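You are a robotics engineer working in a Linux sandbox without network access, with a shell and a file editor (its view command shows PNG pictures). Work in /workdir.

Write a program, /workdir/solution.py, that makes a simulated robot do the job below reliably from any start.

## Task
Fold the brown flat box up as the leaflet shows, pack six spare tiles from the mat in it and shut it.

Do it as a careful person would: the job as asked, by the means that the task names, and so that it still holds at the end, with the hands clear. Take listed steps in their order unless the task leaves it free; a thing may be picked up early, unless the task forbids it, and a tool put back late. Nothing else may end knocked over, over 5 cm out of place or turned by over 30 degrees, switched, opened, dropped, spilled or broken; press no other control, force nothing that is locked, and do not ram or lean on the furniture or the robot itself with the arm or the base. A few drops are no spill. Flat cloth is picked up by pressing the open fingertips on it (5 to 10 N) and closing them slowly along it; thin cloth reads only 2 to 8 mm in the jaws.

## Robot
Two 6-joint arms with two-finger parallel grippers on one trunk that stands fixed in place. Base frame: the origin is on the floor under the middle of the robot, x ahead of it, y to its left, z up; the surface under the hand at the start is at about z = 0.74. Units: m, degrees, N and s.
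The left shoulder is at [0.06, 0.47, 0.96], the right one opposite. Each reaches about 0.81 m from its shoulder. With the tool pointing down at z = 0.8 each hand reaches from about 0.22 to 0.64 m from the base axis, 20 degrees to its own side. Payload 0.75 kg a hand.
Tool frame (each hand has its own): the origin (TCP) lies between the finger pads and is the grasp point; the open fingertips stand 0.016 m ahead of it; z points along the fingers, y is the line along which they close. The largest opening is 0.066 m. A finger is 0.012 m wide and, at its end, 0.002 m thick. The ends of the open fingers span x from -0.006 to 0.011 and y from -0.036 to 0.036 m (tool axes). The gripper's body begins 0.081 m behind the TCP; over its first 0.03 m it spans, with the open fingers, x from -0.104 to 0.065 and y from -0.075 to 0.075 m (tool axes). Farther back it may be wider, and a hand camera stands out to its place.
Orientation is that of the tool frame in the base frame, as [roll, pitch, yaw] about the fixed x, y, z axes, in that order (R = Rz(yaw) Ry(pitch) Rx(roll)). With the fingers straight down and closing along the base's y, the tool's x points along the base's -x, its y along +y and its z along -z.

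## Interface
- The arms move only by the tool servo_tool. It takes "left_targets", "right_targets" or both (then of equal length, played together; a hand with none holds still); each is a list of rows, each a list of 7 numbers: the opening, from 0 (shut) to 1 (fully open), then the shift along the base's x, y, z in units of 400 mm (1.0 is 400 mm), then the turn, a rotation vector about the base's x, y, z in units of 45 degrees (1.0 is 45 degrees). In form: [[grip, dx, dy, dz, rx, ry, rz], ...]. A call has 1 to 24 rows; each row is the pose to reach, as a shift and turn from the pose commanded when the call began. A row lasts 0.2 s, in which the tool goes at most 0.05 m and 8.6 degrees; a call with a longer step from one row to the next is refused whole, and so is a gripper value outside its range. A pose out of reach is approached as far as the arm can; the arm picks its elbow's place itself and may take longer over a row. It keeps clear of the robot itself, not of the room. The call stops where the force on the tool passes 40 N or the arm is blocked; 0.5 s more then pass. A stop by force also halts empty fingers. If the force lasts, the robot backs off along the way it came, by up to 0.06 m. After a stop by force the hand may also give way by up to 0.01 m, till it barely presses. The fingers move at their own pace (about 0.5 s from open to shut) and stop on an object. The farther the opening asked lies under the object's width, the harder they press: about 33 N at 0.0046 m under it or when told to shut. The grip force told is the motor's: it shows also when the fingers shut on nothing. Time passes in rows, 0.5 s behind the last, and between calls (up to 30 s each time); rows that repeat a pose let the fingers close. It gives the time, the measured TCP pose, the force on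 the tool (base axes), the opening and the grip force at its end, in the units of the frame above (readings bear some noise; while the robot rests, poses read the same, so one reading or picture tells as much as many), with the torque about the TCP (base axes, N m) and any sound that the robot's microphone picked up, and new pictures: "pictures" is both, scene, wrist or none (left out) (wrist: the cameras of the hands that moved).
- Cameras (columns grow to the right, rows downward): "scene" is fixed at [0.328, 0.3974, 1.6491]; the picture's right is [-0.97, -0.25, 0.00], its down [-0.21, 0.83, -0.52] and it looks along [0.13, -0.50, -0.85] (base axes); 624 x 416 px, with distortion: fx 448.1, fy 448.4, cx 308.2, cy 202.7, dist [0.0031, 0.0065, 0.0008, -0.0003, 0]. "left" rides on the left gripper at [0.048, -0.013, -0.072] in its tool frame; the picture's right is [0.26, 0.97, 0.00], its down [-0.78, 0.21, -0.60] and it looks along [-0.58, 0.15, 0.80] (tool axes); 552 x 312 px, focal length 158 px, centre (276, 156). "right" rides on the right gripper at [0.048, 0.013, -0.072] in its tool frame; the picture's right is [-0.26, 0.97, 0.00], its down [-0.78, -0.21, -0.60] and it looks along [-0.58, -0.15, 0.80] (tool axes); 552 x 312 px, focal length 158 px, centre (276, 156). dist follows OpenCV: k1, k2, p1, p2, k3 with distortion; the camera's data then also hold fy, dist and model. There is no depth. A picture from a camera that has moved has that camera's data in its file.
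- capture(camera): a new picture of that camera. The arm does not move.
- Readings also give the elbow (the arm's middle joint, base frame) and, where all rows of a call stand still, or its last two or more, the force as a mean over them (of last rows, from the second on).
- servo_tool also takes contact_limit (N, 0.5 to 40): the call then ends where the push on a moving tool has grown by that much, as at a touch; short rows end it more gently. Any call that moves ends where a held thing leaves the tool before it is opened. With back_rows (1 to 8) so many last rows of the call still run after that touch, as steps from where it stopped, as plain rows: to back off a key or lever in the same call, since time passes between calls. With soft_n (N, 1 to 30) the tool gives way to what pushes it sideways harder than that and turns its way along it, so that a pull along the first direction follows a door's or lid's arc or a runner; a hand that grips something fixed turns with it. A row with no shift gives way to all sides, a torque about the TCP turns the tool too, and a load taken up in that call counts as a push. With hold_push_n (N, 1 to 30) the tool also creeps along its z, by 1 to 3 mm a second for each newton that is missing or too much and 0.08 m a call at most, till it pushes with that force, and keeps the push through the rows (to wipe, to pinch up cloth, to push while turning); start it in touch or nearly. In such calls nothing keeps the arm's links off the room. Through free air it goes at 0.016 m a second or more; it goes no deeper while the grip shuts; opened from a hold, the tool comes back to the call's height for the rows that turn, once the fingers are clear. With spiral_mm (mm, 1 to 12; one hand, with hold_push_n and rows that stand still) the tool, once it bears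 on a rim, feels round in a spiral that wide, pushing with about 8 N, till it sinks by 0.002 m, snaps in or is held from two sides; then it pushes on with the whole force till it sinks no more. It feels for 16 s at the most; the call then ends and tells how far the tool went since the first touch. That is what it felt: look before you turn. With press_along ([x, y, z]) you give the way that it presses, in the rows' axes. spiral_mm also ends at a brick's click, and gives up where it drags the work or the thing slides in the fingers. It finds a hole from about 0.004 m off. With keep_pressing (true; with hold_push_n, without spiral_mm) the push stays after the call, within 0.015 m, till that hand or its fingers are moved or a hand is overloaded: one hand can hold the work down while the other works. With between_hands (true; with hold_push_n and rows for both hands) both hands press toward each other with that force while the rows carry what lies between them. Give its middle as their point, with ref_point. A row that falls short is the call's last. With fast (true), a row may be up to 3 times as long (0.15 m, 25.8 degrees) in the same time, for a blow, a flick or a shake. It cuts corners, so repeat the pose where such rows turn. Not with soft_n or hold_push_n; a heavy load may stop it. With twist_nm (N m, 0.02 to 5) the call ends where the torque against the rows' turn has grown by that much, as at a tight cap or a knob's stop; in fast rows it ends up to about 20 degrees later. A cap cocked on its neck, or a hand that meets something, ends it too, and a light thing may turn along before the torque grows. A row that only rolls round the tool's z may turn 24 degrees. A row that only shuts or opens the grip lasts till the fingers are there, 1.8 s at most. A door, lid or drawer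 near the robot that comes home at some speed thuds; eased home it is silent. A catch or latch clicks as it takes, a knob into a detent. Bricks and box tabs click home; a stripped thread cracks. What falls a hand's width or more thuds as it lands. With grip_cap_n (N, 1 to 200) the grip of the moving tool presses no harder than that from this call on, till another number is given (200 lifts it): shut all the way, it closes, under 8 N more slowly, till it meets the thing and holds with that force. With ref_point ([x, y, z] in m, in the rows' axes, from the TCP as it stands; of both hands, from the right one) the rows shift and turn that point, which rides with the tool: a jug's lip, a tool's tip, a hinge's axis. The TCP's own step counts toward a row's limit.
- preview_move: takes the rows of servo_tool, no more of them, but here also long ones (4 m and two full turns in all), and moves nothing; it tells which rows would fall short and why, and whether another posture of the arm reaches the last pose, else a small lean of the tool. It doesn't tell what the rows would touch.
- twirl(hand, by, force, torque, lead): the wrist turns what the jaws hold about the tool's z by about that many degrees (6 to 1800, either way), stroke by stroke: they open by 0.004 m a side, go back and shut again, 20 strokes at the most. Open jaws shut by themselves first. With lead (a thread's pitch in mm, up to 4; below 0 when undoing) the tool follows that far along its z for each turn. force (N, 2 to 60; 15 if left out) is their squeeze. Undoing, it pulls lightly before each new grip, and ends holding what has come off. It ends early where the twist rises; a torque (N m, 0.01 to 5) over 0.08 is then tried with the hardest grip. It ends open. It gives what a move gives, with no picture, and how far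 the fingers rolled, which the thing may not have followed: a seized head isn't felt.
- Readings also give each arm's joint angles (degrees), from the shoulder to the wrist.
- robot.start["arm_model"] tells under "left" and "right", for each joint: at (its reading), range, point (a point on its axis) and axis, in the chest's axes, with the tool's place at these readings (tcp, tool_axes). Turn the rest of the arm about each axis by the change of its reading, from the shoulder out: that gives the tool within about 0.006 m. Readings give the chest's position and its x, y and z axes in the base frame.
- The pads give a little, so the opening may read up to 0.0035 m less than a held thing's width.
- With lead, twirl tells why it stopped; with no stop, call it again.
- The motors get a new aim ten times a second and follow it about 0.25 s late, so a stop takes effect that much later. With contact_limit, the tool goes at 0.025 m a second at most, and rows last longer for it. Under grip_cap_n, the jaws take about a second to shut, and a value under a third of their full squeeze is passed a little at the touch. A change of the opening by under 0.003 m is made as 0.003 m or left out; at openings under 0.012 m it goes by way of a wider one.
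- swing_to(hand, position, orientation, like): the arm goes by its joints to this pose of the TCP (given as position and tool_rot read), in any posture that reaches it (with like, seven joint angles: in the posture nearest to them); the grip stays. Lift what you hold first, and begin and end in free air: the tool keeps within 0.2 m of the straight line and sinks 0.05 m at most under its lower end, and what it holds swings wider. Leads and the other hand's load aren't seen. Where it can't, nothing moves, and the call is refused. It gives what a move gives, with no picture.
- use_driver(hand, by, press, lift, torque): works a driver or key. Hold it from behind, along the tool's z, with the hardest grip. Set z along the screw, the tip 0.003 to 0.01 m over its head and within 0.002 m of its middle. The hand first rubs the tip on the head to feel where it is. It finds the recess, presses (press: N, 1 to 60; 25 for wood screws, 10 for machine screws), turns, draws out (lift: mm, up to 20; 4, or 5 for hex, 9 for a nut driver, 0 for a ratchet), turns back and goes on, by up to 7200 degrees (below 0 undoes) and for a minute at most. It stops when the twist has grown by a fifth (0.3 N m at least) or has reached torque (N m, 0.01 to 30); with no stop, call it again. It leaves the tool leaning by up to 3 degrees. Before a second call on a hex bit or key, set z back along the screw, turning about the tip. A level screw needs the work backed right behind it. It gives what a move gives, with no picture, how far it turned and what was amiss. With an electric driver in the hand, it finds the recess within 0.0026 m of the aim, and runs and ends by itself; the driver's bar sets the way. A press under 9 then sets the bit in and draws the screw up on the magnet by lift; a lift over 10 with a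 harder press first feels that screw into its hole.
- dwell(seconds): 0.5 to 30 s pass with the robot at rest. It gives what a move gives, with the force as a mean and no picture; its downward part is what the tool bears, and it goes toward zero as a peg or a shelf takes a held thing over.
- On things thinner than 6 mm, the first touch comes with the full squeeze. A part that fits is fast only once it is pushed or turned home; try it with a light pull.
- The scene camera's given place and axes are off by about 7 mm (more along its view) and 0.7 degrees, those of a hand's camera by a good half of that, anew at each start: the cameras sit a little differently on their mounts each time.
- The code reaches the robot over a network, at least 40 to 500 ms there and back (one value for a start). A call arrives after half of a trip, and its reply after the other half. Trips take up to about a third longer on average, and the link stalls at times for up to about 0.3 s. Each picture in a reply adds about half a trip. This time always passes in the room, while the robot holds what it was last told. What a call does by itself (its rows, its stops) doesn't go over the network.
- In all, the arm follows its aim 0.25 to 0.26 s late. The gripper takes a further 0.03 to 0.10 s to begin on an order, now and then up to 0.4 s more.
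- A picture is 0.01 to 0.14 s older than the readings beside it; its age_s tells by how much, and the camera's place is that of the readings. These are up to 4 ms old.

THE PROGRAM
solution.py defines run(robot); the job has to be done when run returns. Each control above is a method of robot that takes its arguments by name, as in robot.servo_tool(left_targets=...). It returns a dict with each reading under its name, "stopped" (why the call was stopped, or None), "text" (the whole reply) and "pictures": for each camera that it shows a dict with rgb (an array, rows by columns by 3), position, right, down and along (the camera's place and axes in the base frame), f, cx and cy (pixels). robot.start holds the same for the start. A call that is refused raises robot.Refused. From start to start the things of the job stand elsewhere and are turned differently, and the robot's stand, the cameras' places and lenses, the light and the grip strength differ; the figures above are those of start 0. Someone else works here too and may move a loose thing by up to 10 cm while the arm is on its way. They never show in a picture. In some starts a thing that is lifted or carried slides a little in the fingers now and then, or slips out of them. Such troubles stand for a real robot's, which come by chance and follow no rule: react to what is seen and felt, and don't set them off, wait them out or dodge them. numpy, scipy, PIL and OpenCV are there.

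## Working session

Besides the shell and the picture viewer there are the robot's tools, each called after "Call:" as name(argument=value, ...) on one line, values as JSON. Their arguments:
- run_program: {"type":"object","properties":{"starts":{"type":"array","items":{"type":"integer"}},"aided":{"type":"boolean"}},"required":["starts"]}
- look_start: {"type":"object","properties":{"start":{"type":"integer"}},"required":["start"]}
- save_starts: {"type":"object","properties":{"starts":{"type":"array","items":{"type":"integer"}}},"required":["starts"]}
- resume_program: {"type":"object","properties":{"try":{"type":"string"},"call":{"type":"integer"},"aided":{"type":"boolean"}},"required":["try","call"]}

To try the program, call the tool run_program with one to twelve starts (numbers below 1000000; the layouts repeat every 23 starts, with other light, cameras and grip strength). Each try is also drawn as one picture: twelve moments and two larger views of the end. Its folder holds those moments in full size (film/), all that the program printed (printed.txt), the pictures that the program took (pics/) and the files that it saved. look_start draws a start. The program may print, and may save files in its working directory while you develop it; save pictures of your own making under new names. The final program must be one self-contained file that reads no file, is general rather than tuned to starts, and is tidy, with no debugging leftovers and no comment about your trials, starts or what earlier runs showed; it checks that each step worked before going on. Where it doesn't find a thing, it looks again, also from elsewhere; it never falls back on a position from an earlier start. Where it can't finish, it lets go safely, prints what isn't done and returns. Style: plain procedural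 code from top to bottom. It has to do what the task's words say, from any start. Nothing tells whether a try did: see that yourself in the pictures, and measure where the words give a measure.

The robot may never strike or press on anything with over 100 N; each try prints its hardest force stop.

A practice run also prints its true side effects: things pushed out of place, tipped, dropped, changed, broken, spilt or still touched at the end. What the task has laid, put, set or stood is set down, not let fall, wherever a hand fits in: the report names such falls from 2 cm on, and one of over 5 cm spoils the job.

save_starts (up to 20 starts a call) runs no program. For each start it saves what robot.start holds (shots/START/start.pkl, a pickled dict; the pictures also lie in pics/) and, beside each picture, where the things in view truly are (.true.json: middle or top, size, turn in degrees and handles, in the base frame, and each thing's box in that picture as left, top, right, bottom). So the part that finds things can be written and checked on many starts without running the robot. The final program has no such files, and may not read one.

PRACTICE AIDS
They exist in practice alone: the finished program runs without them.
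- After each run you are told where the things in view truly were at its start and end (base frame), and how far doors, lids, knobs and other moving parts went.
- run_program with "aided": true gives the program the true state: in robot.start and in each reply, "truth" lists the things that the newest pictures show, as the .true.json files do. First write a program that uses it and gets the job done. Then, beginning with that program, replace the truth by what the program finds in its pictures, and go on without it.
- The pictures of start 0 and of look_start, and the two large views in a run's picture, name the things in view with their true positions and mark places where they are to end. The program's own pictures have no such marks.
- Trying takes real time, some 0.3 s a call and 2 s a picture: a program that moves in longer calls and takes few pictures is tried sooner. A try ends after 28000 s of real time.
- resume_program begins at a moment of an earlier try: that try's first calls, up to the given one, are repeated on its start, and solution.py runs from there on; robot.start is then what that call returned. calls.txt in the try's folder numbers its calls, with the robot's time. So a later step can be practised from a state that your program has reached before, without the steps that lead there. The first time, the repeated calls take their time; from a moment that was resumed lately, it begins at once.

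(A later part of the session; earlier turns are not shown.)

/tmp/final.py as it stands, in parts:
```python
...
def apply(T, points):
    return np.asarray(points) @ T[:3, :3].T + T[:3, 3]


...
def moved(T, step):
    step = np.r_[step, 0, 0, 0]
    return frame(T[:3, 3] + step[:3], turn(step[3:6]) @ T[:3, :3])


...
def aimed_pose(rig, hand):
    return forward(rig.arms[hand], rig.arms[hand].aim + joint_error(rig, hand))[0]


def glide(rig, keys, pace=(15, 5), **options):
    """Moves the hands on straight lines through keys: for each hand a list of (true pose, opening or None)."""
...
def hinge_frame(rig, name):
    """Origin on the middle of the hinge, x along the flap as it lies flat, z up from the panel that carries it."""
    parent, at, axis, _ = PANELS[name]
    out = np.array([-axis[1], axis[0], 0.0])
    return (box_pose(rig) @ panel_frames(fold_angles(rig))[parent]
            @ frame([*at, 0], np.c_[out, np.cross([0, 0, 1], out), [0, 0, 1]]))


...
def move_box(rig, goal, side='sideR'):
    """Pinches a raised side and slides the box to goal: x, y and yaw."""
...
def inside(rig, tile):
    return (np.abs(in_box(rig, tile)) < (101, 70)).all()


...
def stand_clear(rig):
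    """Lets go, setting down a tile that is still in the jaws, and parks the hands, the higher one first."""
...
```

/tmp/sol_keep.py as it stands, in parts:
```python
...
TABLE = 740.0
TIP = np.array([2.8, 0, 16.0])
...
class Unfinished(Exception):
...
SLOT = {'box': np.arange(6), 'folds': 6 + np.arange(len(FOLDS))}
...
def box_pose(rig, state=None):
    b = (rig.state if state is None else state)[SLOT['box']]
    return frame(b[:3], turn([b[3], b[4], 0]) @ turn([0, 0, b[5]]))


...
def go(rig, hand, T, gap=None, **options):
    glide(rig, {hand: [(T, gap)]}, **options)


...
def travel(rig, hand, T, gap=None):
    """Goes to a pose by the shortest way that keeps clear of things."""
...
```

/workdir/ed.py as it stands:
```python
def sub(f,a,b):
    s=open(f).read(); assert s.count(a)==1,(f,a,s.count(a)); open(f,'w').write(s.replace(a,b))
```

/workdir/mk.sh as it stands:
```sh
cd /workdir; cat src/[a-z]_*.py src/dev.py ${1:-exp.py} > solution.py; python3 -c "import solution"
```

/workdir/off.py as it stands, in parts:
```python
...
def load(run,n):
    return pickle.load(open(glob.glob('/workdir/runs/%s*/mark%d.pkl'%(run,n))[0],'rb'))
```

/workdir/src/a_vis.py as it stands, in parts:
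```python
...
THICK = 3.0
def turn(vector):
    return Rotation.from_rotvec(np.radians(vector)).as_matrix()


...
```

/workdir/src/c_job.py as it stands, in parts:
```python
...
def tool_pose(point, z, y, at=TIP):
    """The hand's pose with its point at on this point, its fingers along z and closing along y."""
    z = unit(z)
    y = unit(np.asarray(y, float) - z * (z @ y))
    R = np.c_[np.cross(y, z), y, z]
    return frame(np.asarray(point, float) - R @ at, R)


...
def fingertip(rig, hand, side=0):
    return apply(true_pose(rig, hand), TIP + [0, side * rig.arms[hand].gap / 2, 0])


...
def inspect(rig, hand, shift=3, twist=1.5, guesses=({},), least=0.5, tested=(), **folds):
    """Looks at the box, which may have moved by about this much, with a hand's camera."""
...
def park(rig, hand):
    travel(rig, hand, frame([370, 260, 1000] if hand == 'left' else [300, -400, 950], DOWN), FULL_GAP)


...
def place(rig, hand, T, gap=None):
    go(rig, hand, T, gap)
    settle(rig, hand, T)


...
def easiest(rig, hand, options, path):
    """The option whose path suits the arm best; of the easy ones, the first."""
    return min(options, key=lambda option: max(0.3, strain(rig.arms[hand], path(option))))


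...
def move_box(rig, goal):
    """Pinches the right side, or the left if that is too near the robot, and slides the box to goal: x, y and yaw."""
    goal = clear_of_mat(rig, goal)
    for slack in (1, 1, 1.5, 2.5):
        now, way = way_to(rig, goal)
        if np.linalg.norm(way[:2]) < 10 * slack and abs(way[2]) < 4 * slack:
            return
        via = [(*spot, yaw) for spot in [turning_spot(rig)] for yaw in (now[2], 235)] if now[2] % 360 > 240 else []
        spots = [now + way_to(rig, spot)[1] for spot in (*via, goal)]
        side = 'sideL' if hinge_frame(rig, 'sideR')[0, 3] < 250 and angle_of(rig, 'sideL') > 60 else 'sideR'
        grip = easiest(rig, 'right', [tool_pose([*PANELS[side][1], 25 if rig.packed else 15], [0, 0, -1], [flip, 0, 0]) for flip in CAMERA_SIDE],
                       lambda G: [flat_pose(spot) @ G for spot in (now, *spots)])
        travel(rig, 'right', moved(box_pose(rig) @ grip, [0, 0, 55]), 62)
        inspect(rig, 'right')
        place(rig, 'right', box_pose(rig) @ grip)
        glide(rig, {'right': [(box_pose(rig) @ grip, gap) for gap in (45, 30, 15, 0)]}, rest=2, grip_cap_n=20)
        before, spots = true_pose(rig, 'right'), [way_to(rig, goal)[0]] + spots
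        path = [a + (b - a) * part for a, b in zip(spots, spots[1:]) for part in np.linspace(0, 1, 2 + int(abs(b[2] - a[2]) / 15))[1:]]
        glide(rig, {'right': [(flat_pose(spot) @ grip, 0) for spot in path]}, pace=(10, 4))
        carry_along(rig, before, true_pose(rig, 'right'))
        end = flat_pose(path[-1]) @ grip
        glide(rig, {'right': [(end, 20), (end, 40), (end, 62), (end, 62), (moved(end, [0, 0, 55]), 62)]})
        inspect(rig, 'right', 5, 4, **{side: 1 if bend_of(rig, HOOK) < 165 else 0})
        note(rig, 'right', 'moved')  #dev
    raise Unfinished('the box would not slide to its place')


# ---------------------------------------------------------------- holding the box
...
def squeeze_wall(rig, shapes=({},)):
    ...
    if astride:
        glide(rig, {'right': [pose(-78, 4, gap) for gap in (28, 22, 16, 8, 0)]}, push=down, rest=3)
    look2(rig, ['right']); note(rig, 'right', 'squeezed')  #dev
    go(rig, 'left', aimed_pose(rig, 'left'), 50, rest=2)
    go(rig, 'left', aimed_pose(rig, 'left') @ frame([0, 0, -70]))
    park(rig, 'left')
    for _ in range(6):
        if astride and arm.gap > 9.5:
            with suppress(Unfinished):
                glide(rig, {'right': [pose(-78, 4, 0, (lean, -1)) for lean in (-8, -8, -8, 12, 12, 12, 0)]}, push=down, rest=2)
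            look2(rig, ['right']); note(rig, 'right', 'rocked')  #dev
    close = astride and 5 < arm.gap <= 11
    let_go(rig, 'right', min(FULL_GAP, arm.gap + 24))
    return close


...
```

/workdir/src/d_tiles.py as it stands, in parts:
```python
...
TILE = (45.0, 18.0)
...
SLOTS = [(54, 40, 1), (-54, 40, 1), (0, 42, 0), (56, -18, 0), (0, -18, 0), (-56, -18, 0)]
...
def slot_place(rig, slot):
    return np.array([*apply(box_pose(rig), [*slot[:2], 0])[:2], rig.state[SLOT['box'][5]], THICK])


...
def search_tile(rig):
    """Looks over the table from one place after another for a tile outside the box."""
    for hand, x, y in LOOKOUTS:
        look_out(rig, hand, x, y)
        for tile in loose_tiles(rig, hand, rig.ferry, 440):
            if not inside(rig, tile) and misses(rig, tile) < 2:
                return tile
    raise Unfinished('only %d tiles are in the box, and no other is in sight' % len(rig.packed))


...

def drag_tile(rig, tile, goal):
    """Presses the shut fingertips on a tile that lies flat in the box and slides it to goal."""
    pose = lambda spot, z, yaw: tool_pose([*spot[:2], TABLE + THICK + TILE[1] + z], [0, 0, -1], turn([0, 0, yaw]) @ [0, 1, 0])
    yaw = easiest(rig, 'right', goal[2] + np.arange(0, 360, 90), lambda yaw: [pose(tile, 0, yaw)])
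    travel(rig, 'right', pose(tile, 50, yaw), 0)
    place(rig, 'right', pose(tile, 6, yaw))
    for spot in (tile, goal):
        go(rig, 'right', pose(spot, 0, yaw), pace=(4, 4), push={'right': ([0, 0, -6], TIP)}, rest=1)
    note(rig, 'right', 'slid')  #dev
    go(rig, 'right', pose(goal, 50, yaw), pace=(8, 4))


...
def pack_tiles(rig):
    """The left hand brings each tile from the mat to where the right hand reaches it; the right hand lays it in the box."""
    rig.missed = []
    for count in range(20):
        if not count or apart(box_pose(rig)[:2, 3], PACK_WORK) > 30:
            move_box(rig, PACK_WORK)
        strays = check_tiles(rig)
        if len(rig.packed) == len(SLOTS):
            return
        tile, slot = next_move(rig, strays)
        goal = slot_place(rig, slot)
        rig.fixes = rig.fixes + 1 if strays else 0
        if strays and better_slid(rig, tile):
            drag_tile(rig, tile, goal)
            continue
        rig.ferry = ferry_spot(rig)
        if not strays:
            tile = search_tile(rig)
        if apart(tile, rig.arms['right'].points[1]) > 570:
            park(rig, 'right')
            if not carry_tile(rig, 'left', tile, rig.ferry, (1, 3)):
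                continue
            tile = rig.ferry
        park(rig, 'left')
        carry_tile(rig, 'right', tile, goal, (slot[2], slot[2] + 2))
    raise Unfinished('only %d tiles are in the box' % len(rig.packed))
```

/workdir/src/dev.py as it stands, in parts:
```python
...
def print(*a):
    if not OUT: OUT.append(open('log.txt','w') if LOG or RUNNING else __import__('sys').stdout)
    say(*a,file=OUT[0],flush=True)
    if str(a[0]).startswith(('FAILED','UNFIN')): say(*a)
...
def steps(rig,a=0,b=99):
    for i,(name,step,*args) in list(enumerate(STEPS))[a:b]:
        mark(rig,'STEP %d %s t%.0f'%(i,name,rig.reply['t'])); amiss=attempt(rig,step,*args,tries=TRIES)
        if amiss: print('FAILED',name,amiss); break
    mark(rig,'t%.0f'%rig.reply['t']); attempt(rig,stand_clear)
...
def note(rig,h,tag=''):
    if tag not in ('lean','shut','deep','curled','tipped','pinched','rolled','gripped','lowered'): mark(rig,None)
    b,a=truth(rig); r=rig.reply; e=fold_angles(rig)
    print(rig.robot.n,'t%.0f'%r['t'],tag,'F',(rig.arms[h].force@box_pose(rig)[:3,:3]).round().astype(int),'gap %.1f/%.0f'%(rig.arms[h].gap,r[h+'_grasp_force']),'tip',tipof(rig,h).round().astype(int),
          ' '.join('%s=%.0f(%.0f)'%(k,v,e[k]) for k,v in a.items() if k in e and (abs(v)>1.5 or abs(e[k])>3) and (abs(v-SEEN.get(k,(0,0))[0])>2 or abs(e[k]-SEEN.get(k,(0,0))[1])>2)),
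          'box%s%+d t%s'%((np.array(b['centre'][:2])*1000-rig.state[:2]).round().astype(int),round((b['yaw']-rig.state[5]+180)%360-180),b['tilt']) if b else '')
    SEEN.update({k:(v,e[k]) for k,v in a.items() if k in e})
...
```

```bash
cd /workdir && sh mk.sh && timeout 550 python3 lv.py 012 104 101 100 099 096 | cut -c1-140; cp final_v4.py solution.py
```

```text
096_start116  1030  +0  -4 +0.0 77/76        |  +0  -4 +0.1 84/77/77     |  +1  -4 -0.3 84/80       
096_start120   950  +3  +2 +0.5 73/77        |  +1  -1 +1.1 79/70/82     |  +1  -2 +0.7 79/78       
096_start125  1110 -12  +0 -0.0 71/69        | -12  -2 -0.3 82/69/76     | -12  -3 -0.2 82/73       
096_start128  1074  +2  -3 -1.1 73/79        |  +3  -3 -1.3 78/69/78     |  +4  -4 -1.4 78/76       
096_start129   950  +1  -0 -0.4 68/79        |  +0  -1 -0.0 75/73/79     |  +0  -1 +0.1 75/80       
096_start131  1016  +4  -4 -0.5 78/81        |  +3  -5 -0.3 81/66/80     |  +4  -5 -0.4 81/80       
096_start131  1097  +5  -4 -0.8 78/76        |  +4  -4 -0.8 76/77/76     |  +3  -3 -0.7 76/76       
096_start133  1015  +4  -3 -0.7 81/84        |  +4  -3 -0.8 82/78/85     |  +4  -3 -0.6 82/85       
096_start135   975  -9  +2 +3.2 61/70      * |  -4  -9 -0.7 75/63/79     |  -3 -10 -0.6 75/79       
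096_start135  1049  -0  -7 -1.0 72/71        |  -2  -5 -0.8 72/75/73     |  -2  -6 -1.2 72/72       
096_start137   976  -3  +3 +1.2 81/84        |  -4  +3 +1.2 79/80/84     |  -3  +1 +0.6 79/88       
096_start138  1101  +5  -3 +0.3 75/81        |  +5  -3 +0.2 86/72/81     |  +5  -6 -0.0 86/84       
100_start113  1022  -3  -6 -0.7 73/82        |  -4  -7 -0.8 80/79/85     |  -3  -7 -0.7 80/82       
100_start220  1049  -3  +8 +4.5 59/68      * |  +1  -3 -0.2 76/65/72     |  +2  -3 -0.2 76/73       
100_start400   992  +3  -5 +1.1 81/86        |  +3  -5 +1.2 83/78/87     |  +4  -4 +1.0 83/84       
100_start401  1076 -14  +5 +0.8 69/80        | -15  -2 -0.1 81/70/82     | -15  -2 +0.1 81/78       
100_start402   996  -8  +3 +6.7 69/70      * |  +0  -7 +0.2 75/81/80     |  +0  -7 +0.1 75/79       
100_start403   960  +2  -4 -0.2 75/73        |  +2  -4 -0.3 82/73/75     |  +2  -5 -0.5 82/75       
100_start404  1023  -0  -0 +0.5 67/81        |  -2  +1 +0.7 78/79/83     |  -1  +1 +0.8 78/84       
100_start405   942  +1  +3 +0.6 68/70        |  -0  +3 +0.9 78/68/72     |  -1  +3 +0.8 78/73       
100_start406  1039  -4  -4 -0.4 68/78        |  -4  -4 -0.9 84/68/80     |  -3  -4 -0.9 84/81       
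100_start407  1058  +2  -1 +1.1 76/86        |  +2  -4 +0.2 84/78/88     |  +3  -5 +0.4 84/89       
100_start408  1025  +2  +1 +0.8 76/80        |  +2  +1 +0.6 86/74/79     |  +1  +1 +0.6 86/79       
100_start409  1079  +4  -6 -0.3 69/76        |  +4  -6 -0.4 84/72/77     |  +4  -7 -0.3 84/76       
101_start113   954  -5  -8 -0.4 79/79        |  -5  -8 -0.3 79/74/80     |  -3  -8 -0.4 79/79       
101_start407   991  -0  -4 +2.3 65/85        |  +4  -6 -0.3 84/73/80     |  +4  -5 -0.2 84/82       
101_start409   995  +3  -5 -0.0 00/77        |  +1  -6 +0.0 83/73/78     |  +2  -6 +0.1 83/79       
101_start410   982  +2  -3 +0.2 89/83        |  +3  -3 -0.0 79/86/85     |  +3  -3 -0.1 79/81       
101_start411  1092  -4 -10 -0.1 60/85        |  -3  -9 -0.4 82/71/84     |  -3  -9 -0.7 82/84       
101_start412   926  -2  -6 -1.0 87/81        |  -2  -6 -0.9 80/84/83     |  -1  -7 -0.8 80/84       
101_start413  1002  -2  +1 +0.4 78/84        |  -3  +1 +0.4 86/76/85     |  -3  +1 +0.7 86/83       
101_start414  1020  +2  -6 +0.9 74/86        |  +3  -6 +0.7 81/73/84     |  +2  -5 +1.0 81/85       
101_start415  1066  -0  -5 -0.4 80/83        |  -1  -6 -0.5 81/78/82     |  -1  -6 -0.4 81/82       
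101_start416  1197  -4  -4 +3.4 67/78      * |  -0  -8 +0.4 75/77/80     |  -0  -8 +0.6 75/80       
101_start417   984  +6  -0 -0.8 72/75        |  +5  -1 -0.9 81/75/75     |  +6  -1 -0.6 81/77       
101_start418  1115  -2  -5 +0.2 67/78        |  -2  -5 +0.1 80/69/78     |  -1  -5 +0.3 80/75       
104_start255  1043  +1  -8 +0.5 78/79        |  +2  -8 +0.4 78/77/80     |  +2  -8 +0.2 78/79       
104_start501  1047  -4  +6 +4.0 65/68      * |  +3  -4 +0.0 78/72/75     |  +4  -5 +0.1 78/72       
104_start501  1155  -2  +8 +5.6 76/64      * |  +3  -6 -0.8 87/72/78     |  +2  -5 -0.7 87/75       
104_start502  1026  -6  +8 +4.6 60/71      * |  +3  -4 -0.4 84/84/83     |  +3  -4 -0.5 84/82       
104_start502  1138  -5  +8 +5.8 53/60      * |  +7  -5 -1.4 80/64/69     |  +5  -4 -1.0 80/69       
104_start503  1057 -14  +7 +0.9 50/67        |  -5 -10 +0.4 74/92/82     |  -5 -10 +0.1 74/81       
104_start504  1224  -6  +3 +2.8 60/57      * |  -1  -5 -0.9 82/68/75     |  -0  -7 -0.8 82/76       
104_start504  1307  +1  -4 -0.6 72/74        |  -0  -5 -0.1 81/61/73     |  -1  -6 -0.6 81/74       
104_start505  1079  -2  +2 +0.5 68/81        |  -3  +2 +0.2 78/73/81     |  -3  +2 +0.8 78/82       
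104_start506  1111  +3  -6 +0.3 80/81        |  +3  -5 +0.3 75/80/84     |  +5  -7 -0.4 75/85       
104_start507  1258  -1  -1 -0.1 80/76        |  -3  -4 -0.4 78/81/75     |  -2  -4 +0.0 78/75       
104_start508  1010  +1  -8 +0.6 75/85        |  +1  -7 +0.5 76/80/83     |  +1  -7 +0.5 76/84       
104_start509   955  +4  -2 +0.1 73/84        |  +3  -1 -0.0 84/76/83     |  +4  -1 -0.1 84/84       
0 bad 9 of 49 mean q 0.777
1 bad 0 of 49 mean q 0.802
2 bad 0 of 49 mean q 0.799
```

```bash
cd /workdir && cp -r src src_bak_104 && cat > /tmp/e1.py <<'EOF'
from ed import sub
sub('src/e_lid.py',"""    with suppress(Unfinished):
        inspect(rig, 'left', 5, 2)
    travel(rig, 'left', box_pose(rig) @ at_wing""","""    with suppress(Unfinished):
        inspect(rig, 'right', 4, 1.5)
    travel(rig, 'left', box_pose(rig) @ at_wing""")
sub('src/c_job.py',"""        note(rig, 'right', 'moved')  #dev
""","""        note(rig, 'right', 'moved')  #dev
        if side == 'sideL':
            park(rig, 'right')
""")
sub('src/d_tiles.py','''def drag_tile(rig, tile, goal):
    """Presses the shut fingertips on a tile that lies flat in the box and slides it to goal."""
    pose = lambda spot, z, yaw: tool_pose([*spot[:2], TABLE + THICK + TILE[1] + z], [0, 0, -1], turn([0, 0, yaw]) @ [0, 1, 0])
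    yaw = easiest(rig, 'right', goal[2] + np.arange(0, 360, 90), lambda yaw: [pose(tile, 0, yaw)])
    travel(rig, 'right', pose(tile, 50, yaw), 0)
    place(rig, 'right', pose(tile, 6, yaw))
    for spot in (tile, goal):
        go(rig, 'right', pose(spot, 0, yaw), pace=(4, 4), push={'right': ([0, 0, -6], TIP)}, rest=1)
    note(rig, 'right', 'slid')  #dev
    go(rig, 'right', pose(goal, 50, yaw), pace=(8, 4))
''','''def on_tile(spot, z, yaw):
    """The hand with its fingertips this far above a tile that lies flat in the box."""
    return tool_pose([*spot[:2], TABLE + THICK + TILE[1] + z], [0, 0, -1], turn([0, 0, yaw]) @ [0, 1, 0])


def hover(rig, tile):
    """Brings the right hand's shut fingertips over a tile in the box. Returns the hand's yaw."""
    yaw = easiest(rig, 'right', rig.state[SLOT['box'][5]] + np.arange(0, 360, 90), lambda yaw: [on_tile(tile, 0, yaw)])
    travel(rig, 'right', on_tile(tile, 50, yaw), 0)
    return yaw


def drag_tile(rig, tile, goal):
    """Presses the shut fingertips on a tile that lies flat in the box and slides it to goal."""
    yaw = hover(rig, tile)
    place(rig, 'right', on_tile(tile, 6, yaw))
    for spot in (tile, goal):
        go(rig, 'right', on_tile(spot, 0, yaw), pace=(4, 4), push={'right': ([0, 0, -6], TIP)}, rest=1)
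    note(rig, 'right', 'slid')  #dev
    go(rig, 'right', on_tile(goal, 50, yaw), pace=(8, 4))


def layers(rig, slot):
    """Feels whether one tile or two lie in a place; from above they look alike."""
    spot = slot_place(rig, slot)
    yaw = hover(rig, spot)
    place(rig, 'right', on_tile(spot, TILE[1] + 6, yaw))
    go(rig, 'right', on_tile(spot, 6, yaw), pace=(4, 4))
    height = fingertip(rig, 'right')[2] - TABLE - THICK
    note(rig, 'right', 'felt')  #dev
    go(rig, 'right', on_tile(spot, 50, yaw), pace=(8, 4))
    return 2 if height > 2 * TILE[1] - 5 else 1
''')
sub('src/d_tiles.py','''    """Looks over the table from one place after another for a tile outside the box."""''','''    """Looks over the table from one place after another. Returns a tile outside the box, or None."""''')
sub('src/d_tiles.py','''                return tile
    raise Unfinished('only %d tiles are in the box, and no other is in sight' % len(rig.packed))
''','''                return tile
    return None
''')
sub('src/d_tiles.py','''            tile = search_tile(rig)
''','''            tile = search_tile(rig)
        if tile is None:
            if sum(layers(rig, slot) for slot in rig.packed) == len(SLOTS):
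                return
            raise Unfinished('only %d tiles are in the box, and no other is in sight' % len(rig.packed))
''')
EOF
PYTHONPATH=. python3 /tmp/e1.py && grep -n "THICK *=" src/a_vis.py && python3 - <<'EOF'
import json,glob
for f in sorted(glob.glob('/workdir/shots/*/pics/*scene.true.json'))[:30]:
    T=json.load(open(f))
    T=T if isinstance(T,list) else T.get('things',T)
    print(f.split('/')[3],sum('tile' in t['name'] for t in T),sorted({t['name'] for t in T if 'box' not in t['name'] and 'tile' not in t['name']}))
EOF
```

```text
17:THICK = 3.0
0 6 ['mat']
1 6 ['mat']
10 6 ['mat']
11 6 ['mat']
12 6 ['mat']
13 6 []
14 6 ['mat']
15 6 ['mat']
16 6 []
17 6 ['mat']
18 6 ['mat']
19 6 ['mat']
2 6 ['mat']
20 6 ['mat']
21 6 ['mat']
22 6 ['mat']
3 6 ['mat']
4 6 ['mat']
5 6 []
6 6 ['mat']
7 6 []
8 6 ['mat']
9 6 ['mat']
```

```bash
cd /workdir && cat exp_sab.py && cat > exp_sab3.py <<'EOF'
import os
START=int(os.getcwd().split('start')[-1]) if 'start' in os.getcwd() else 0
TRIES=8
N=None
# (x, y, height) of a release in the box frame
PLAN={510:[N,N,N,N,(50,-22,26)],511:[N,(48,30,40)],512:[N,N,N,N,N,(12,-14,60)],513:[N,N,N,N,(28,-22,60)],514:[N,N,N,(30,12,60)]}.get(START,[])
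def SABOTAGE(rig,hand,pick,lay):
    if hand=='left' or not PLAN or lay[2,3]>TABLE+32 or inside(rig,pick[:2,3]): return
    s=PLAN.pop(0); print('SABOTAGE',s)
    if s is None: return
    T=lay.copy(); T[:2,3]=apply(box_pose(rig),[*s[:2],0])[:2]
    glide(rig,{hand:[(moved(U,[0,0,68]),0) for U in (pick,T)]+[(moved(T,[0,0,s[2]]),0)]})
    rig.carrying=False
    go(rig,hand,aimed_pose(rig,hand),56,rest=3); go(rig,hand,moved(aimed_pose(rig,hand),[0,0,60]))
    raise Unfinished('sabotage')
ONCE=[]
def SABOTAGE2(rig):
    if START in (515,516) and not ONCE:
        ONCE.append(1); raise Unfinished('sabotage 2')
_insist=insist
def insist(rig,goals,extra,within=2.5,rounds=6):
    _insist(rig,goals,extra,within,rounds)
    if START in (517,518) and len(goals)==2:
        ONCE.append(1)
        if len(ONCE)==3: raise Unfinished('sabotage 3')
def experiment(rig):
    if START in (519,):
        steps(rig,0,13)
        try: move_box(rig,(318,-190,226))
        except Unfinished as e: print('shove',e)
        stand_clear(rig)
        print('sideR x',hinge_frame(rig,'sideR')[0,3])
        steps(rig,13)
    else: steps(rig)
EOF
sh mk.sh exp_sab3.py && python3 final.py final_v5.py
```

```text
import os
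START=int(os.getcwd().split('start')[-1]) if 'start' in os.getcwd() else 0
TRIES=6
N=None
PLAN={116:[(69,40,6),N,N,(71,-18,6),N,(-68,-28,6)],118:[N,N,(20,30,55),N,N,(25,-25,55)],120:[N,N,N,N,(-5,-56,55),N,(-50,-58,55)],
      122:[N,N,N,(10,-52,55),N,(40,-45,55)],125:[N,(-60,-62,55),N,N,N,N,(-35,-25,30)],128:[N,N,N,N,N,(-62,-50,55)]}.get(START,[])
LIDSAB=[1] if START in (129,131,133,135) else []
def SABOTAGE(rig,hand,pick,lay):
    if hand=='left' or not PLAN or lay[2,3]>TABLE+32: return
    s=PLAN.pop(0); print('SABOTAGE',s)
    if s is None: return
    T=lay.copy(); T[:2,3]=apply(box_pose(rig),[*s[:2],0])[:2]
    glide(rig,{hand:[(moved(U,[0,0,55]),0) for U in (pick,T)]+[(moved(T,[0,0,s[2]]),0)]})
    rig.carrying=False
    go(rig,hand,aimed_pose(rig,hand),56,rest=3); go(rig,hand,moved(aimed_pose(rig,hand),[0,0,40]))
    raise Unfinished('sabotage')
def SABOTAGE2(rig):
    if LIDSAB:
        LIDSAB.pop(); raise Unfinished('sabotage lid')
def experiment(rig):
    steps(rig)
2113 lines
```

Call:
run_program(starts=[510,511,512,513,514,515,516,517,518,519,520,521], aided=true)

```text
start 510: the program ran to its end; ended at 1901 s after 1191 calls; force stops 2, the hardest at 46 N; side effects: none; picture: runs/105_start510/film.png
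truly, at the start (base frame, m): brown flat box middle [0.347, -0.269, 0.741], turned -61.0 degrees; spare tile middle [0.432, 0.228, 0.757], turned 125.0 degrees; brown flat box inside top [0.348, -0.268, 0.743], turned -61.0 degrees; spare tile middle [0.487, 0.164, 0.757], turned 135.0 degrees; spare tile middle [0.358, 0.053, 0.757], turned 128.0 degrees; spare tile middle [0.303, 0.117, 0.757], turned 126.0 degrees; spare tile middle [0.368, 0.172, 0.757], turned 138.0 degrees; spare tile middle [0.422, 0.109, 0.757], turned 133.0 degrees; brown flat box left side middle [0.287, -0.162, 0.741], turned to 0.0 degrees (shut 90.0, open 0.0); brown flat box left back ear middle [0.37, -0.116, 0.741], turned to 0.0 degrees (shut 90.0, open 0.0); brown flat box back wall middle [0.43, -0.222, 0.741], turned to -0.0 degrees (shut 90.0, open 0.0); brown flat box left front ear middle [0.201, -0.21, 0.741], turned to -0.0 degrees (shut 90.0, open 0.0); brown flat box left lid wing middle [0.456, -0.078, 0.741], turned to 0.0 degrees (shut 90.0, open 0.0); brown flat box front wall middle [0.263, -0.316, 0.741], turned to -0.0 degrees (shut 90.0, open 0.0); brown flat box lid middle [0.509, -0.178, 0.741], turned to 0.0 degrees (shut 90.0, open 0.0); mat middle [0.395, 0.141, 0.744], turned 131.0 degrees
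truly, at the end (base frame, m): brown flat box inside top [0.348, -0.17, 0.743], turned -140.0 degrees; brown flat box right lid wing middle [0.274, -0.234, 0.765], turned to 87.4 degrees (shut 90.0, open 0.0); brown flat box right side middle [0.27, -0.235, 0.763], turned to 89.3 degrees (shut 90.0, open 0.0); brown flat box back wall middle [0.395, -0.225, 0.763], turned to 90.3 degrees (shut 90.0, open 0.0); mat middle [0.395, 0.141, 0.744], turned 131.0 degrees; brown flat box lid middle [0.35, -0.172, 0.782], turned to 92.2 degrees (shut 90.0, open 0.0); brown flat box wall top middle [0.301, -0.115, 0.784], turned to 91.8 degrees (shut 90.0, open 0.0); brown flat box lid flap middle [0.306, -0.12, 0.761], turned to 88.1 degrees (shut 90.0, open 0.0); brown flat box inner wall middle [0.303, -0.118, 0.763], turned to 87.3 degrees (shut 90.0, open 0.0); brown flat box front wall middle [0.299, -0.112, 0.763], turned to 89.3 degrees (shut 90.0, open 0.0); brown flat box left side middle [0.424, -0.103, 0.763], turned to 89.3 degrees (shut 90.0, open 0.0)
truly, parts that move: brown flat box left side turns from 90 (shut) to 0 (open) degrees: 0 at the start, 0 to 138.9 on the way, 89.3 at the end; brown flat box left back ear turns from 90 (shut) to 0 (open) degrees: 0 at the start, -9.3 to 156.3 on the way, 90 at the end; brown flat box back wall turns from 90 (shut) to 0 (open) degrees: -0 at the start, -1 to 90.6 on the way, 90.3 at the end; brown flat box left front ear turns from 90 (shut) to 0 (open) degrees: -0 at the start, -9.3 to 154 on the way, 89.5 at the end; brown flat box left lid wing turns from 90 (shut) to 0 (open) degrees: 0 at the start, 0 to 113.2 on the way, 87 at the end; brown flat box front wall turns from 90 (shut) to 0 (open) degrees: -0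 at the start, -1.8 to 92 on the way, 89.3 at the end; brown flat box lid turns from 90 (shut) to 0 (open) degrees: 0 at the start, 0 to 92.2 on the way, 92.2 at the end; brown flat box right side turns from 90 (shut) to 0 (open) degrees: 0 at the start, 0 to 141.5 on the way, 89.3 at the end

start 511: the program ran to its end; ended at 2698 s after 1564 calls; force stops 1, the hardest at 54 N; side effects: crew shirt was pushed out of place; picture: runs/105_start511/film.png
truly, at the start (base frame, m): brown flat box middle [0.325, -0.078, 0.741], turned -57.0 degrees; spare tile middle [0.483, 0.242, 0.757], turned 96.0 degrees; brown flat box inside top [0.327, -0.077, 0.743], turned -57.0 degrees; spare tile middle [0.398, 0.239, 0.757], turned 94.0 degrees; spare tile middle [0.31, 0.32, 0.757], turned 87.0 degrees; spare tile middle [0.395, 0.323, 0.757], turned 99.0 degrees; spare tile middle [0.313, 0.236, 0.757], turned 89.0 degrees; spare tile middle [0.48, 0.326, 0.757], turned 86.0 degrees; brown flat box left side middle [0.259, 0.026, 0.741], turned to 0.0 degrees (shut 90.0, open 0.0); brown flat box left back ear middle [0.339, 0.077, 0.741], turned to 0.0 degrees (shut 90.0, open 0.0); brown flat box back wall middle [0.406, -0.026, 0.741], turned to -0.0 degrees (shut 90.0, open 0.0); brown flat box left front ear middle [0.177, -0.027, 0.741], turned to -0.0 degrees (shut 90.0, open 0.0); brown flat box front wall middle [0.245, -0.129, 0.741], turned to -0.0 degrees (shut 90.0, open 0.0); brown flat box wall top middle [0.224, -0.143, 0.741], turned to -0.0 degrees (shut 90.0, open 0.0); mat middle [0.396, 0.281, 0.744], turned 92.0 degrees; brown flat box inner wall middle [0.203, -0.156, 0.741], turned to 0.0 degrees (shut 90.0, open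 0.0)
truly, at the end (base frame, m): brown flat box middle [0.324, -0.134, 0.742], turned -134.0 degrees; spare tile middle [0.332, -0.208, 0.752], turned 41.0 degrees; brown flat box inside top [0.325, -0.135, 0.743], turned -134.0 degrees; spare tile middle [0.299, -0.175, 0.752], turned 38.0 degrees; spare tile middle [0.387, -0.126, 0.752], turned 46.0 degrees; spare tile middle [0.354, -0.162, 0.752], turned 43.0 degrees; spare tile middle [0.252, -0.151, 0.752], turned 131.0 degrees; spare tile middle [0.304, -0.115, 0.752], turned 123.0 degrees; brown flat box right lid wing middle [0.364, -0.317, 0.804], turned to 60.7 degrees (shut 90.0, open 0.0); brown flat box lid flap middle [0.472, -0.275, 0.86], turned to 60.8 degrees (shut 90.0, open 0.0); brown flat box right back ear middle [0.327, -0.246, 0.763], turned to 70.2 degrees (shut 90.0, open 0.0); mat middle [0.396, 0.281, 0.744], turned 92.0 degrees; brown flat box lid middle [0.443, -0.247, 0.793], turned to 47.6 degrees (shut 90.0, open 0.0); brown flat box right side middle [0.254, -0.208, 0.763], turned to 90.0 degrees (shut 90.0, open 0.0); brown flat box back wall middle [0.393, -0.2, 0.741], turned to 0.0 degrees (shut 90.0, open 0.0); orange work t-shirt middle [0.482, -0.574, 0.771], its own corners (two of the hem, then the upper outer ends) [[0.514, -0.704, 0.744], [0.478, -0.595, 0.742], [0.629, -0.621, 0.758], [0.444, -0.68, 0.741]], the middle of its top edge [0.51, -0.47, 0.743], 15% lying open
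truly, parts that move: brown flat box left side turns from 90 (shut) to 0 (open) degrees: 0 at the start, 0 to 139.9 on the way, 91.8 at the end; brown flat box left back ear turns from 90 (shut) to 0 (open) degrees: 0 at the start, -11 to 156.1 on the way, 82.1 at the end; brown flat box back wall turns from 90 (shut) to 0 (open) degrees: -0 at the start, -0.6 to 0.2 on the way, 0 at the end; brown flat box left front ear turns from 90 (shut) to 0 (open) degrees: -0 at the start, -11 to 156 on the way, 89.5 at the end; brown flat box front wall turns from 90 (shut) to 0 (open) degrees: -0 at the start, -1.1 to 92 on the way, 89.3 at the end; brown flat box wall top turns from 90 (shut) to 0 (open) degrees: -0 at the start, -0.2 to 109 on the way, 95 at the end; brown flat box inner wall turns from 90 (shut) to 0 (open) degrees: 0 at the start, -4.4 to 105.4 on the way, 84 at the end; brown flat box left lid wing turns from 90 (shut) to 0 (open) degrees: 0 at the start, 0 to 113.2 on the way, 61.9 at the end

start 512: the program ran to its end; ended at 1743 s after 1118 calls; force stops 0; side effects: spare tile was let fall 4 cm into its place; picture: runs/105_start512/film.png
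truly, at the start (base frame, m): brown flat box middle [0.364, -0.171, 0.741], turned 168.0 degrees; spare tile middle [0.436, 0.248, 0.757], turned 176.0 degrees; brown flat box inside top [0.363, -0.172, 0.743], turned 168.0 degrees; spare tile middle [0.424, 0.164, 0.757], turned 174.0 degrees; spare tile middle [0.341, 0.176, 0.757], turned 179.0 degrees; spare tile middle [0.328, 0.092, 0.757], turned 167.0 degrees; spare tile middle [0.353, 0.26, 0.757], turned 166.0 degrees; spare tile middle [0.411, 0.08, 0.757], turned 169.0 degrees; brown flat box wall top middle [0.388, -0.053, 0.741], turned to -0.0 degrees (shut 90.0, open 0.0); brown flat box front wall middle [0.383, -0.077, 0.741], turned to -0.0 degrees (shut 90.0, open 0.0); brown flat box inner wall middle [0.393, -0.029, 0.741], turned to 0.0 degrees (shut 90.0, open 0.0); brown flat box right front ear middle [0.263, -0.05, 0.741], turned to -0.0 degrees (shut 90.0, open 0.0); mat middle [0.382, 0.17, 0.744], turned 172.0 degrees; brown flat box right side middle [0.243, -0.146, 0.741], turned to 0.0 degrees (shut 90.0, open 0.0); brown flat box left front ear middle [0.504, -0.1, 0.741], turned to -0.0 degrees (shut 90.0, open 0.0); brown flat box left side middle [0.484, -0.195, 0.741], turned to 0.0 degrees (shut 90.0, open 0.0)
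truly, at the end (base frame, m): brown flat box inside top [0.344, -0.166, 0.743], turned -143.0 degrees; brown flat box right lid wing middle [0.266, -0.227, 0.766], turned to 87.4 degrees (shut 90.0, open 0.0); brown flat box right side middle [0.262, -0.227, 0.763], turned to 89.4 degrees (shut 90.0, open 0.0); mat middle [0.382, 0.17, 0.744], turned 172.0 degrees; brown flat box back wall middle [0.387, -0.224, 0.763], turned to 90.1 degrees (shut 90.0, open 0.0); brown flat box lid middle [0.345, -0.169, 0.782], turned to 91.9 degrees (shut 90.0, open 0.0); brown flat box wall top middle [0.299, -0.109, 0.784], turned to 92.5 degrees (shut 90.0, open 0.0); brown flat box lid flap middle [0.304, -0.114, 0.762], turned to 88.3 degrees (shut 90.0, open 0.0); brown flat box inner wall middle [0.302, -0.112, 0.763], turned to 86.6 degrees (shut 90.0, open 0.0); brown flat box front wall middle [0.297, -0.106, 0.763], turned to 89.3 degrees (shut 90.0, open 0.0); brown flat box left side middle [0.423, -0.103, 0.763], turned to 89.4 degrees (shut 90.0, open 0.0)
truly, parts that move: brown flat box wall top turns from 90 (shut) to 0 (open) degrees: -0 at the start, -0.1 to 112.8 on the way, 92.5 at the end; brown flat box front wall turns from 90 (shut) to 0 (open) degrees: -0 at the start, -1.6 to 89.9 on the way, 89.3 at the end; brown flat box inner wall turns from 90 (shut) to 0 (open) degrees: 0 at the start, -5 to 108.1 on the way, 86.6 at the end; brown flat box right front ear turns from 90 (shut) to 0 (open) degrees: -0 at the start, -11.2 to 157.7 on the way, 89.5 at the end; brown flat box right side turns from 90 (shut) to 0 (open) degrees: 0 at the start, 0 to 140 on the way, 89.4 at the end; brown flat box left front ear turns from 90 (shut) to 0 (open)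 degrees: -0 at the start, -11.6 to 153 on the way, 89.5 at the end; brown flat box left side turns from 90 (shut) to 0 (open) degrees: 0 at the start, 0 to 140.1 on the way, 89.4 at the end; brown flat box back wall turns from 90 (shut) to 0 (open) degrees: -0 at the start, -0.2 to 90.6 on the way, 90.1 at the end

start 513: the program ran to its end; ended at 1904 s after 1176 calls; force stops 0; side effects: none; picture: runs/105_start513/film.png
truly, at the start (base frame, m): brown flat box middle [0.306, -0.036, 0.741], turned -108.0 degrees; spare tile middle [0.461, 0.399, 0.757], turned 107.0 degrees; brown flat box inside top [0.307, -0.037, 0.743], turned -108.0 degrees; spare tile middle [0.383, 0.366, 0.757], turned 120.0 degrees; spare tile middle [0.415, 0.288, 0.757], turned 115.0 degrees; spare tile middle [0.494, 0.322, 0.757], turned 117.0 degrees; spare tile middle [0.304, 0.332, 0.757], turned 108.0 degrees; spare tile middle [0.337, 0.255, 0.757], turned 110.0 degrees; brown flat box front wall middle [0.214, -0.007, 0.741], turned to -0.0 degrees (shut 90.0, open 0.0); brown flat box wall top middle [0.191, 0.0, 0.741], turned to -0.0 degrees (shut 90.0, open 0.0); brown flat box left side middle [0.343, 0.081, 0.741], turned to 0.0 degrees (shut 90.0, open 0.0); brown flat box left front ear middle [0.25, 0.111, 0.741], turned to -0.0 degrees (shut 90.0, open 0.0); brown flat box inner wall middle [0.167, 0.008, 0.741], turned to -0.0 degrees (shut 90.0, open 0.0); brown flat box back wall middle [0.397, -0.065, 0.741], turned to -0.0 degrees (shut 90.0, open 0.0); brown flat box right side middle [0.268, -0.154, 0.741], turned to 0.0 degrees (shut 90.0, open 0.0); brown flat box left back ear middle [0.433, 0.052, 0.741], turned to 0.0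 degrees (shut 90.0, open 0.0)
truly, at the end (base frame, m): brown flat box inside top [0.342, -0.176, 0.743], turned -140.0 degrees; brown flat box right lid wing middle [0.267, -0.239, 0.765], turned to 87.5 degrees (shut 90.0, open 0.0); brown flat box right side middle [0.262, -0.239, 0.763], turned to 89.4 degrees (shut 90.0, open 0.0); brown flat box back wall middle [0.388, -0.232, 0.763], turned to 89.7 degrees (shut 90.0, open 0.0); mat middle [0.399, 0.327, 0.744], turned 113.0 degrees; brown flat box lid middle [0.344, -0.178, 0.781], turned to 93.0 degrees (shut 90.0, open 0.0); brown flat box wall top middle [0.295, -0.12, 0.784], turned to 92.0 degrees (shut 90.0, open 0.0); orange work t-shirt middle [0.512, -0.617, 0.782], its own corners (two of the hem, then the upper outer ends) [[0.52, -0.712, 0.743], [0.494, -0.608, 0.742], [0.643, -0.697, 0.752], [0.453, -0.687, 0.741]], the middle of its top edge [0.544, -0.508, 0.745], 12% lying open; brown flat box lid flap middle [0.3, -0.125, 0.761], turned to 87.1 degrees (shut 90.0, open 0.0); brown flat box inner wall middle [0.298, -0.122, 0.763], turned to 87.1 degrees (shut 90.0, open 0.0); brown flat box front wall middle [0.293, -0.117, 0.763], turned to 89.3 degrees (shut 90.0, open 0.0); brown flat box left side middle [0.419, -0.11, 0.763], turned to 89.4 degrees (shut 90.0, open 0.0)
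truly, parts that move: brown flat box front wall turns from 90 (shut) to 0 (open) degrees: -0 at the start, -1.3 to 89.9 on the way, 89.3 at the end; brown flat box wall top turns from 90 (shut) to 0 (open) degrees: -0 at the start, -0.1 to 110.6 on the way, 92 at the end; brown flat box left side turns from 90 (shut) to 0 (open) degrees: 0 at the start, 0 to 139.2 on the way, 89.4 at the end; brown flat box left front ear turns from 90 (shut) to 0 (open) degrees: -0 at the start, -6.2 to 156.2 on the way, 89.5 at the end; brown flat box inner wall turns from 90 (shut) to 0 (open) degrees: -0 at the start, -5.2 to 108.4 on the way, 87.1 at the end; brown flat box back wall turns from 90 (shut) to 0 (open) degrees: -0 at the start, -0.5 to 90.6 on the way, 89.7 at the end; brown flat box right side turns from 90 (shut) to 0 (open) degrees: 0 at the start, 0 to 140.1 on the way, 89.4 at the end; brown flat box left back ear turns from 90 (shut) to 0 (open) degrees: 0 at the start, -6.4 to 156.7 on the way, 90 at the end

start 514: the program ran to its end; ended at 1952 s after 1100 calls; force stops 1, the hardest at 40 N; side effects: none; picture: runs/105_start514/film.png
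truly, at the start (base frame, m): brown flat box middle [0.433, -0.313, 0.741], turned -142.0 degrees; spare tile middle [0.366, 0.091, 0.757], turned 16.0 degrees; brown flat box inside top [0.435, -0.314, 0.743], turned -142.0 degrees; spare tile middle [0.386, 0.009, 0.757], turned 18.0 degrees; spare tile middle [0.468, 0.029, 0.757], turned 8.0 degrees; spare tile middle [0.428, 0.194, 0.757], turned 9.0 degrees; spare tile middle [0.346, 0.174, 0.757], turned 11.0 degrees; spare tile middle [0.448, 0.111, 0.757], turned 21.0 degrees; brown flat box front wall middle [0.374, -0.237, 0.741], turned to -0.0 degrees (shut 90.0, open 0.0); brown flat box wall top middle [0.359, -0.218, 0.741], turned to -0.0 degrees (shut 90.0, open 0.0); brown flat box inner wall middle [0.344, -0.199, 0.741], turned to 0.0 degrees (shut 90.0, open 0.0); brown flat box left front ear middle [0.47, -0.16, 0.741], turned to -0.0 degrees (shut 90.0, open 0.0); brown flat box right front ear middle [0.276, -0.312, 0.741], turned to -0.0 degrees (shut 90.0, open 0.0); brown flat box left side middle [0.53, -0.237, 0.741], turned to 0.0 degrees (shut 90.0, open 0.0); mat middle [0.407, 0.101, 0.744], turned 14.0 degrees; brown flat box right side middle [0.337, -0.389, 0.741], turned to 0.0 degrees (shut 90.0, open 0.0)
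truly, at the end (base frame, m): brown flat box inside top [0.348, -0.172, 0.743], turned -140.0 degrees; brown flat box right lid wing middle [0.274, -0.236, 0.765], turned to 87.5 degrees (shut 90.0, open 0.0); brown flat box right side middle [0.269, -0.236, 0.763], turned to 89.4 degrees (shut 90.0, open 0.0); brown flat box back wall middle [0.395, -0.227, 0.763], turned to 89.8 degrees (shut 90.0, open 0.0); brown flat box lid middle [0.35, -0.175, 0.781], turned to 93.0 degrees (shut 90.0, open 0.0); mat middle [0.407, 0.101, 0.744], turned 14.0 degrees; brown flat box wall top middle [0.301, -0.116, 0.784], turned to 92.1 degrees (shut 90.0, open 0.0); brown flat box lid flap middle [0.306, -0.122, 0.761], turned to 87.1 degrees (shut 90.0, open 0.0); brown flat box inner wall middle [0.304, -0.119, 0.763], turned to 87.0 degrees (shut 90.0, open 0.0); brown flat box front wall middle [0.299, -0.114, 0.763], turned to 89.3 degrees (shut 90.0, open 0.0); brown flat box left side middle [0.425, -0.105, 0.763], turned to 89.6 degrees (shut 90.0, open 0.0)
truly, parts that move: brown flat box front wall turns from 90 (shut) to 0 (open) degrees: -0 at the start, -1.7 to 89.9 on the way, 89.3 at the end; brown flat box wall top turns from 90 (shut) to 0 (open) degrees: -0 at the start, -0.1 to 112.4 on the way, 92.1 at the end; brown flat box inner wall turns from 90 (shut) to 0 (open) degrees: 0 at the start, -4.4 to 109.1 on the way, 87 at the end; brown flat box left front ear turns from 90 (shut) to 0 (open) degrees: -0 at the start, -10.1 to 155.6 on the way, 89.5 at the end; brown flat box right front ear turns from 90 (shut) to 0 (open) degrees: -0 at the start, -16.9 to 158.9 on the way, 89.5 at the end; brown flat box left side turns from 90 (shut) to 0 (open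) degrees: 0 at the start, 0 to 139.3 on the way, 89.6 at the end; brown flat box right side turns from 90 (shut) to 0 (open) degrees: 0 at the start, 0 to 143.3 on the way, 89.4 at the end; brown flat box back wall turns from 90 (shut) to 0 (open) degrees: -0 at the start, -0.6 to 90.6 on the way, 89.8 at the end

start 515: the program ran to its end; ended at 1617 s after 1058 calls; force stops 0; side effects: none; picture: runs/105_start515/film.png
truly, at the start (base frame, m): brown flat box middle [0.426, -0.254, 0.741], turned 145.0 degrees; spare tile middle [0.383, 0.162, 0.757], turned -45.0 degrees; brown flat box inside top [0.425, -0.255, 0.743], turned 145.0 degrees; spare tile middle [0.441, 0.101, 0.757], turned -40.0 degrees; spare tile middle [0.321, 0.104, 0.757], turned -43.0 degrees; spare tile middle [0.503, 0.16, 0.757], turned -52.0 degrees; spare tile middle [0.445, 0.221, 0.757], turned -50.0 degrees; spare tile middle [0.379, 0.043, 0.757], turned -53.0 degrees; mat middle [0.412, 0.132, 0.744], turned -47.0 degrees; brown flat box right side middle [0.325, -0.183, 0.741], turned to 0.0 degrees (shut 90.0, open 0.0); brown flat box right front ear middle [0.381, -0.103, 0.741], turned to -0.0 degrees (shut 90.0, open 0.0); brown flat box right back ear middle [0.271, -0.262, 0.741], turned to 0.0 degrees (shut 90.0, open 0.0); brown flat box front wall middle [0.481, -0.175, 0.741], turned to -0.0 degrees (shut 90.0, open 0.0); brown flat box wall top middle [0.495, -0.154, 0.741], turned to -0.0 degrees (shut 90.0, open 0.0); brown flat box inner wall middle [0.509, -0.134, 0.741], turned to 0.0 degrees (shut 90.0, open 0.0); brown flat box back wall middle [0.372, -0.332, 0.741], turned to -0.0 degrees (shut 90.0, open 0.0)
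truly, at the end (base frame, m): brown flat box inside top [0.351, -0.162, 0.743], turned -144.0 degrees; brown flat box right lid wing middle [0.272, -0.22, 0.765], turned to 87.4 degrees (shut 90.0, open 0.0); brown flat box right side middle [0.267, -0.22, 0.763], turned to 89.4 degrees (shut 90.0, open 0.0); brown flat box back wall middle [0.393, -0.221, 0.763], turned to 90.2 degrees (shut 90.0, open 0.0); mat middle [0.412, 0.132, 0.744], turned -47.0 degrees; brown flat box lid middle [0.353, -0.165, 0.781], turned to 92.5 degrees (shut 90.0, open 0.0); brown flat box wall top middle [0.308, -0.103, 0.784], turned to 91.7 degrees (shut 90.0, open 0.0); brown flat box lid flap middle [0.313, -0.109, 0.761], turned to 87.7 degrees (shut 90.0, open 0.0); brown flat box inner wall middle [0.311, -0.106, 0.763], turned to 87.4 degrees (shut 90.0, open 0.0); brown flat box front wall middle [0.306, -0.1, 0.763], turned to 89.3 degrees (shut 90.0, open 0.0); brown flat box left side middle [0.432, -0.102, 0.763], turned to 89.4 degrees (shut 90.0, open 0.0)
truly, parts that move: brown flat box right side turns from 90 (shut) to 0 (open) degrees: 0 at the start, 0 to 142.9 on the way, 89.4 at the end; brown flat box right front ear turns from 90 (shut) to 0 (open) degrees: -0 at the start, -18.9 to 158.7 on the way, 89.5 at the end; brown flat box right back ear turns from 90 (shut) to 0 (open) degrees: 0 at the start, -18.8 to 158.2 on the way, 89.7 at the end; brown flat box front wall turns from 90 (shut) to 0 (open) degrees: -0 at the start, -1.3 to 90.9 on the way, 89.3 at the end; brown flat box wall top turns from 90 (shut) to 0 (open) degrees: -0 at the start, -0.1 to 107.3 on the way, 91.7 at the end; brown flat box inner wall turns from 90 (shut) to 0 (open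) degrees: 0 at the start, -5.4 to 109.2 on the way, 87.4 at the end; brown flat box back wall turns from 90 (shut) to 0 (open) degrees: -0 at the start, -0.5 to 90.6 on the way, 90.2 at the end; brown flat box lid turns from 90 (shut) to 0 (open) degrees: 0 at the start, 0 to 92.5 on the way, 92.5 at the end

start 516: the program ran to its end; ended at 3229 s after 1558 calls; force stops 5, the hardest at 61 N; side effects: none; picture: runs/105_start516/film.png
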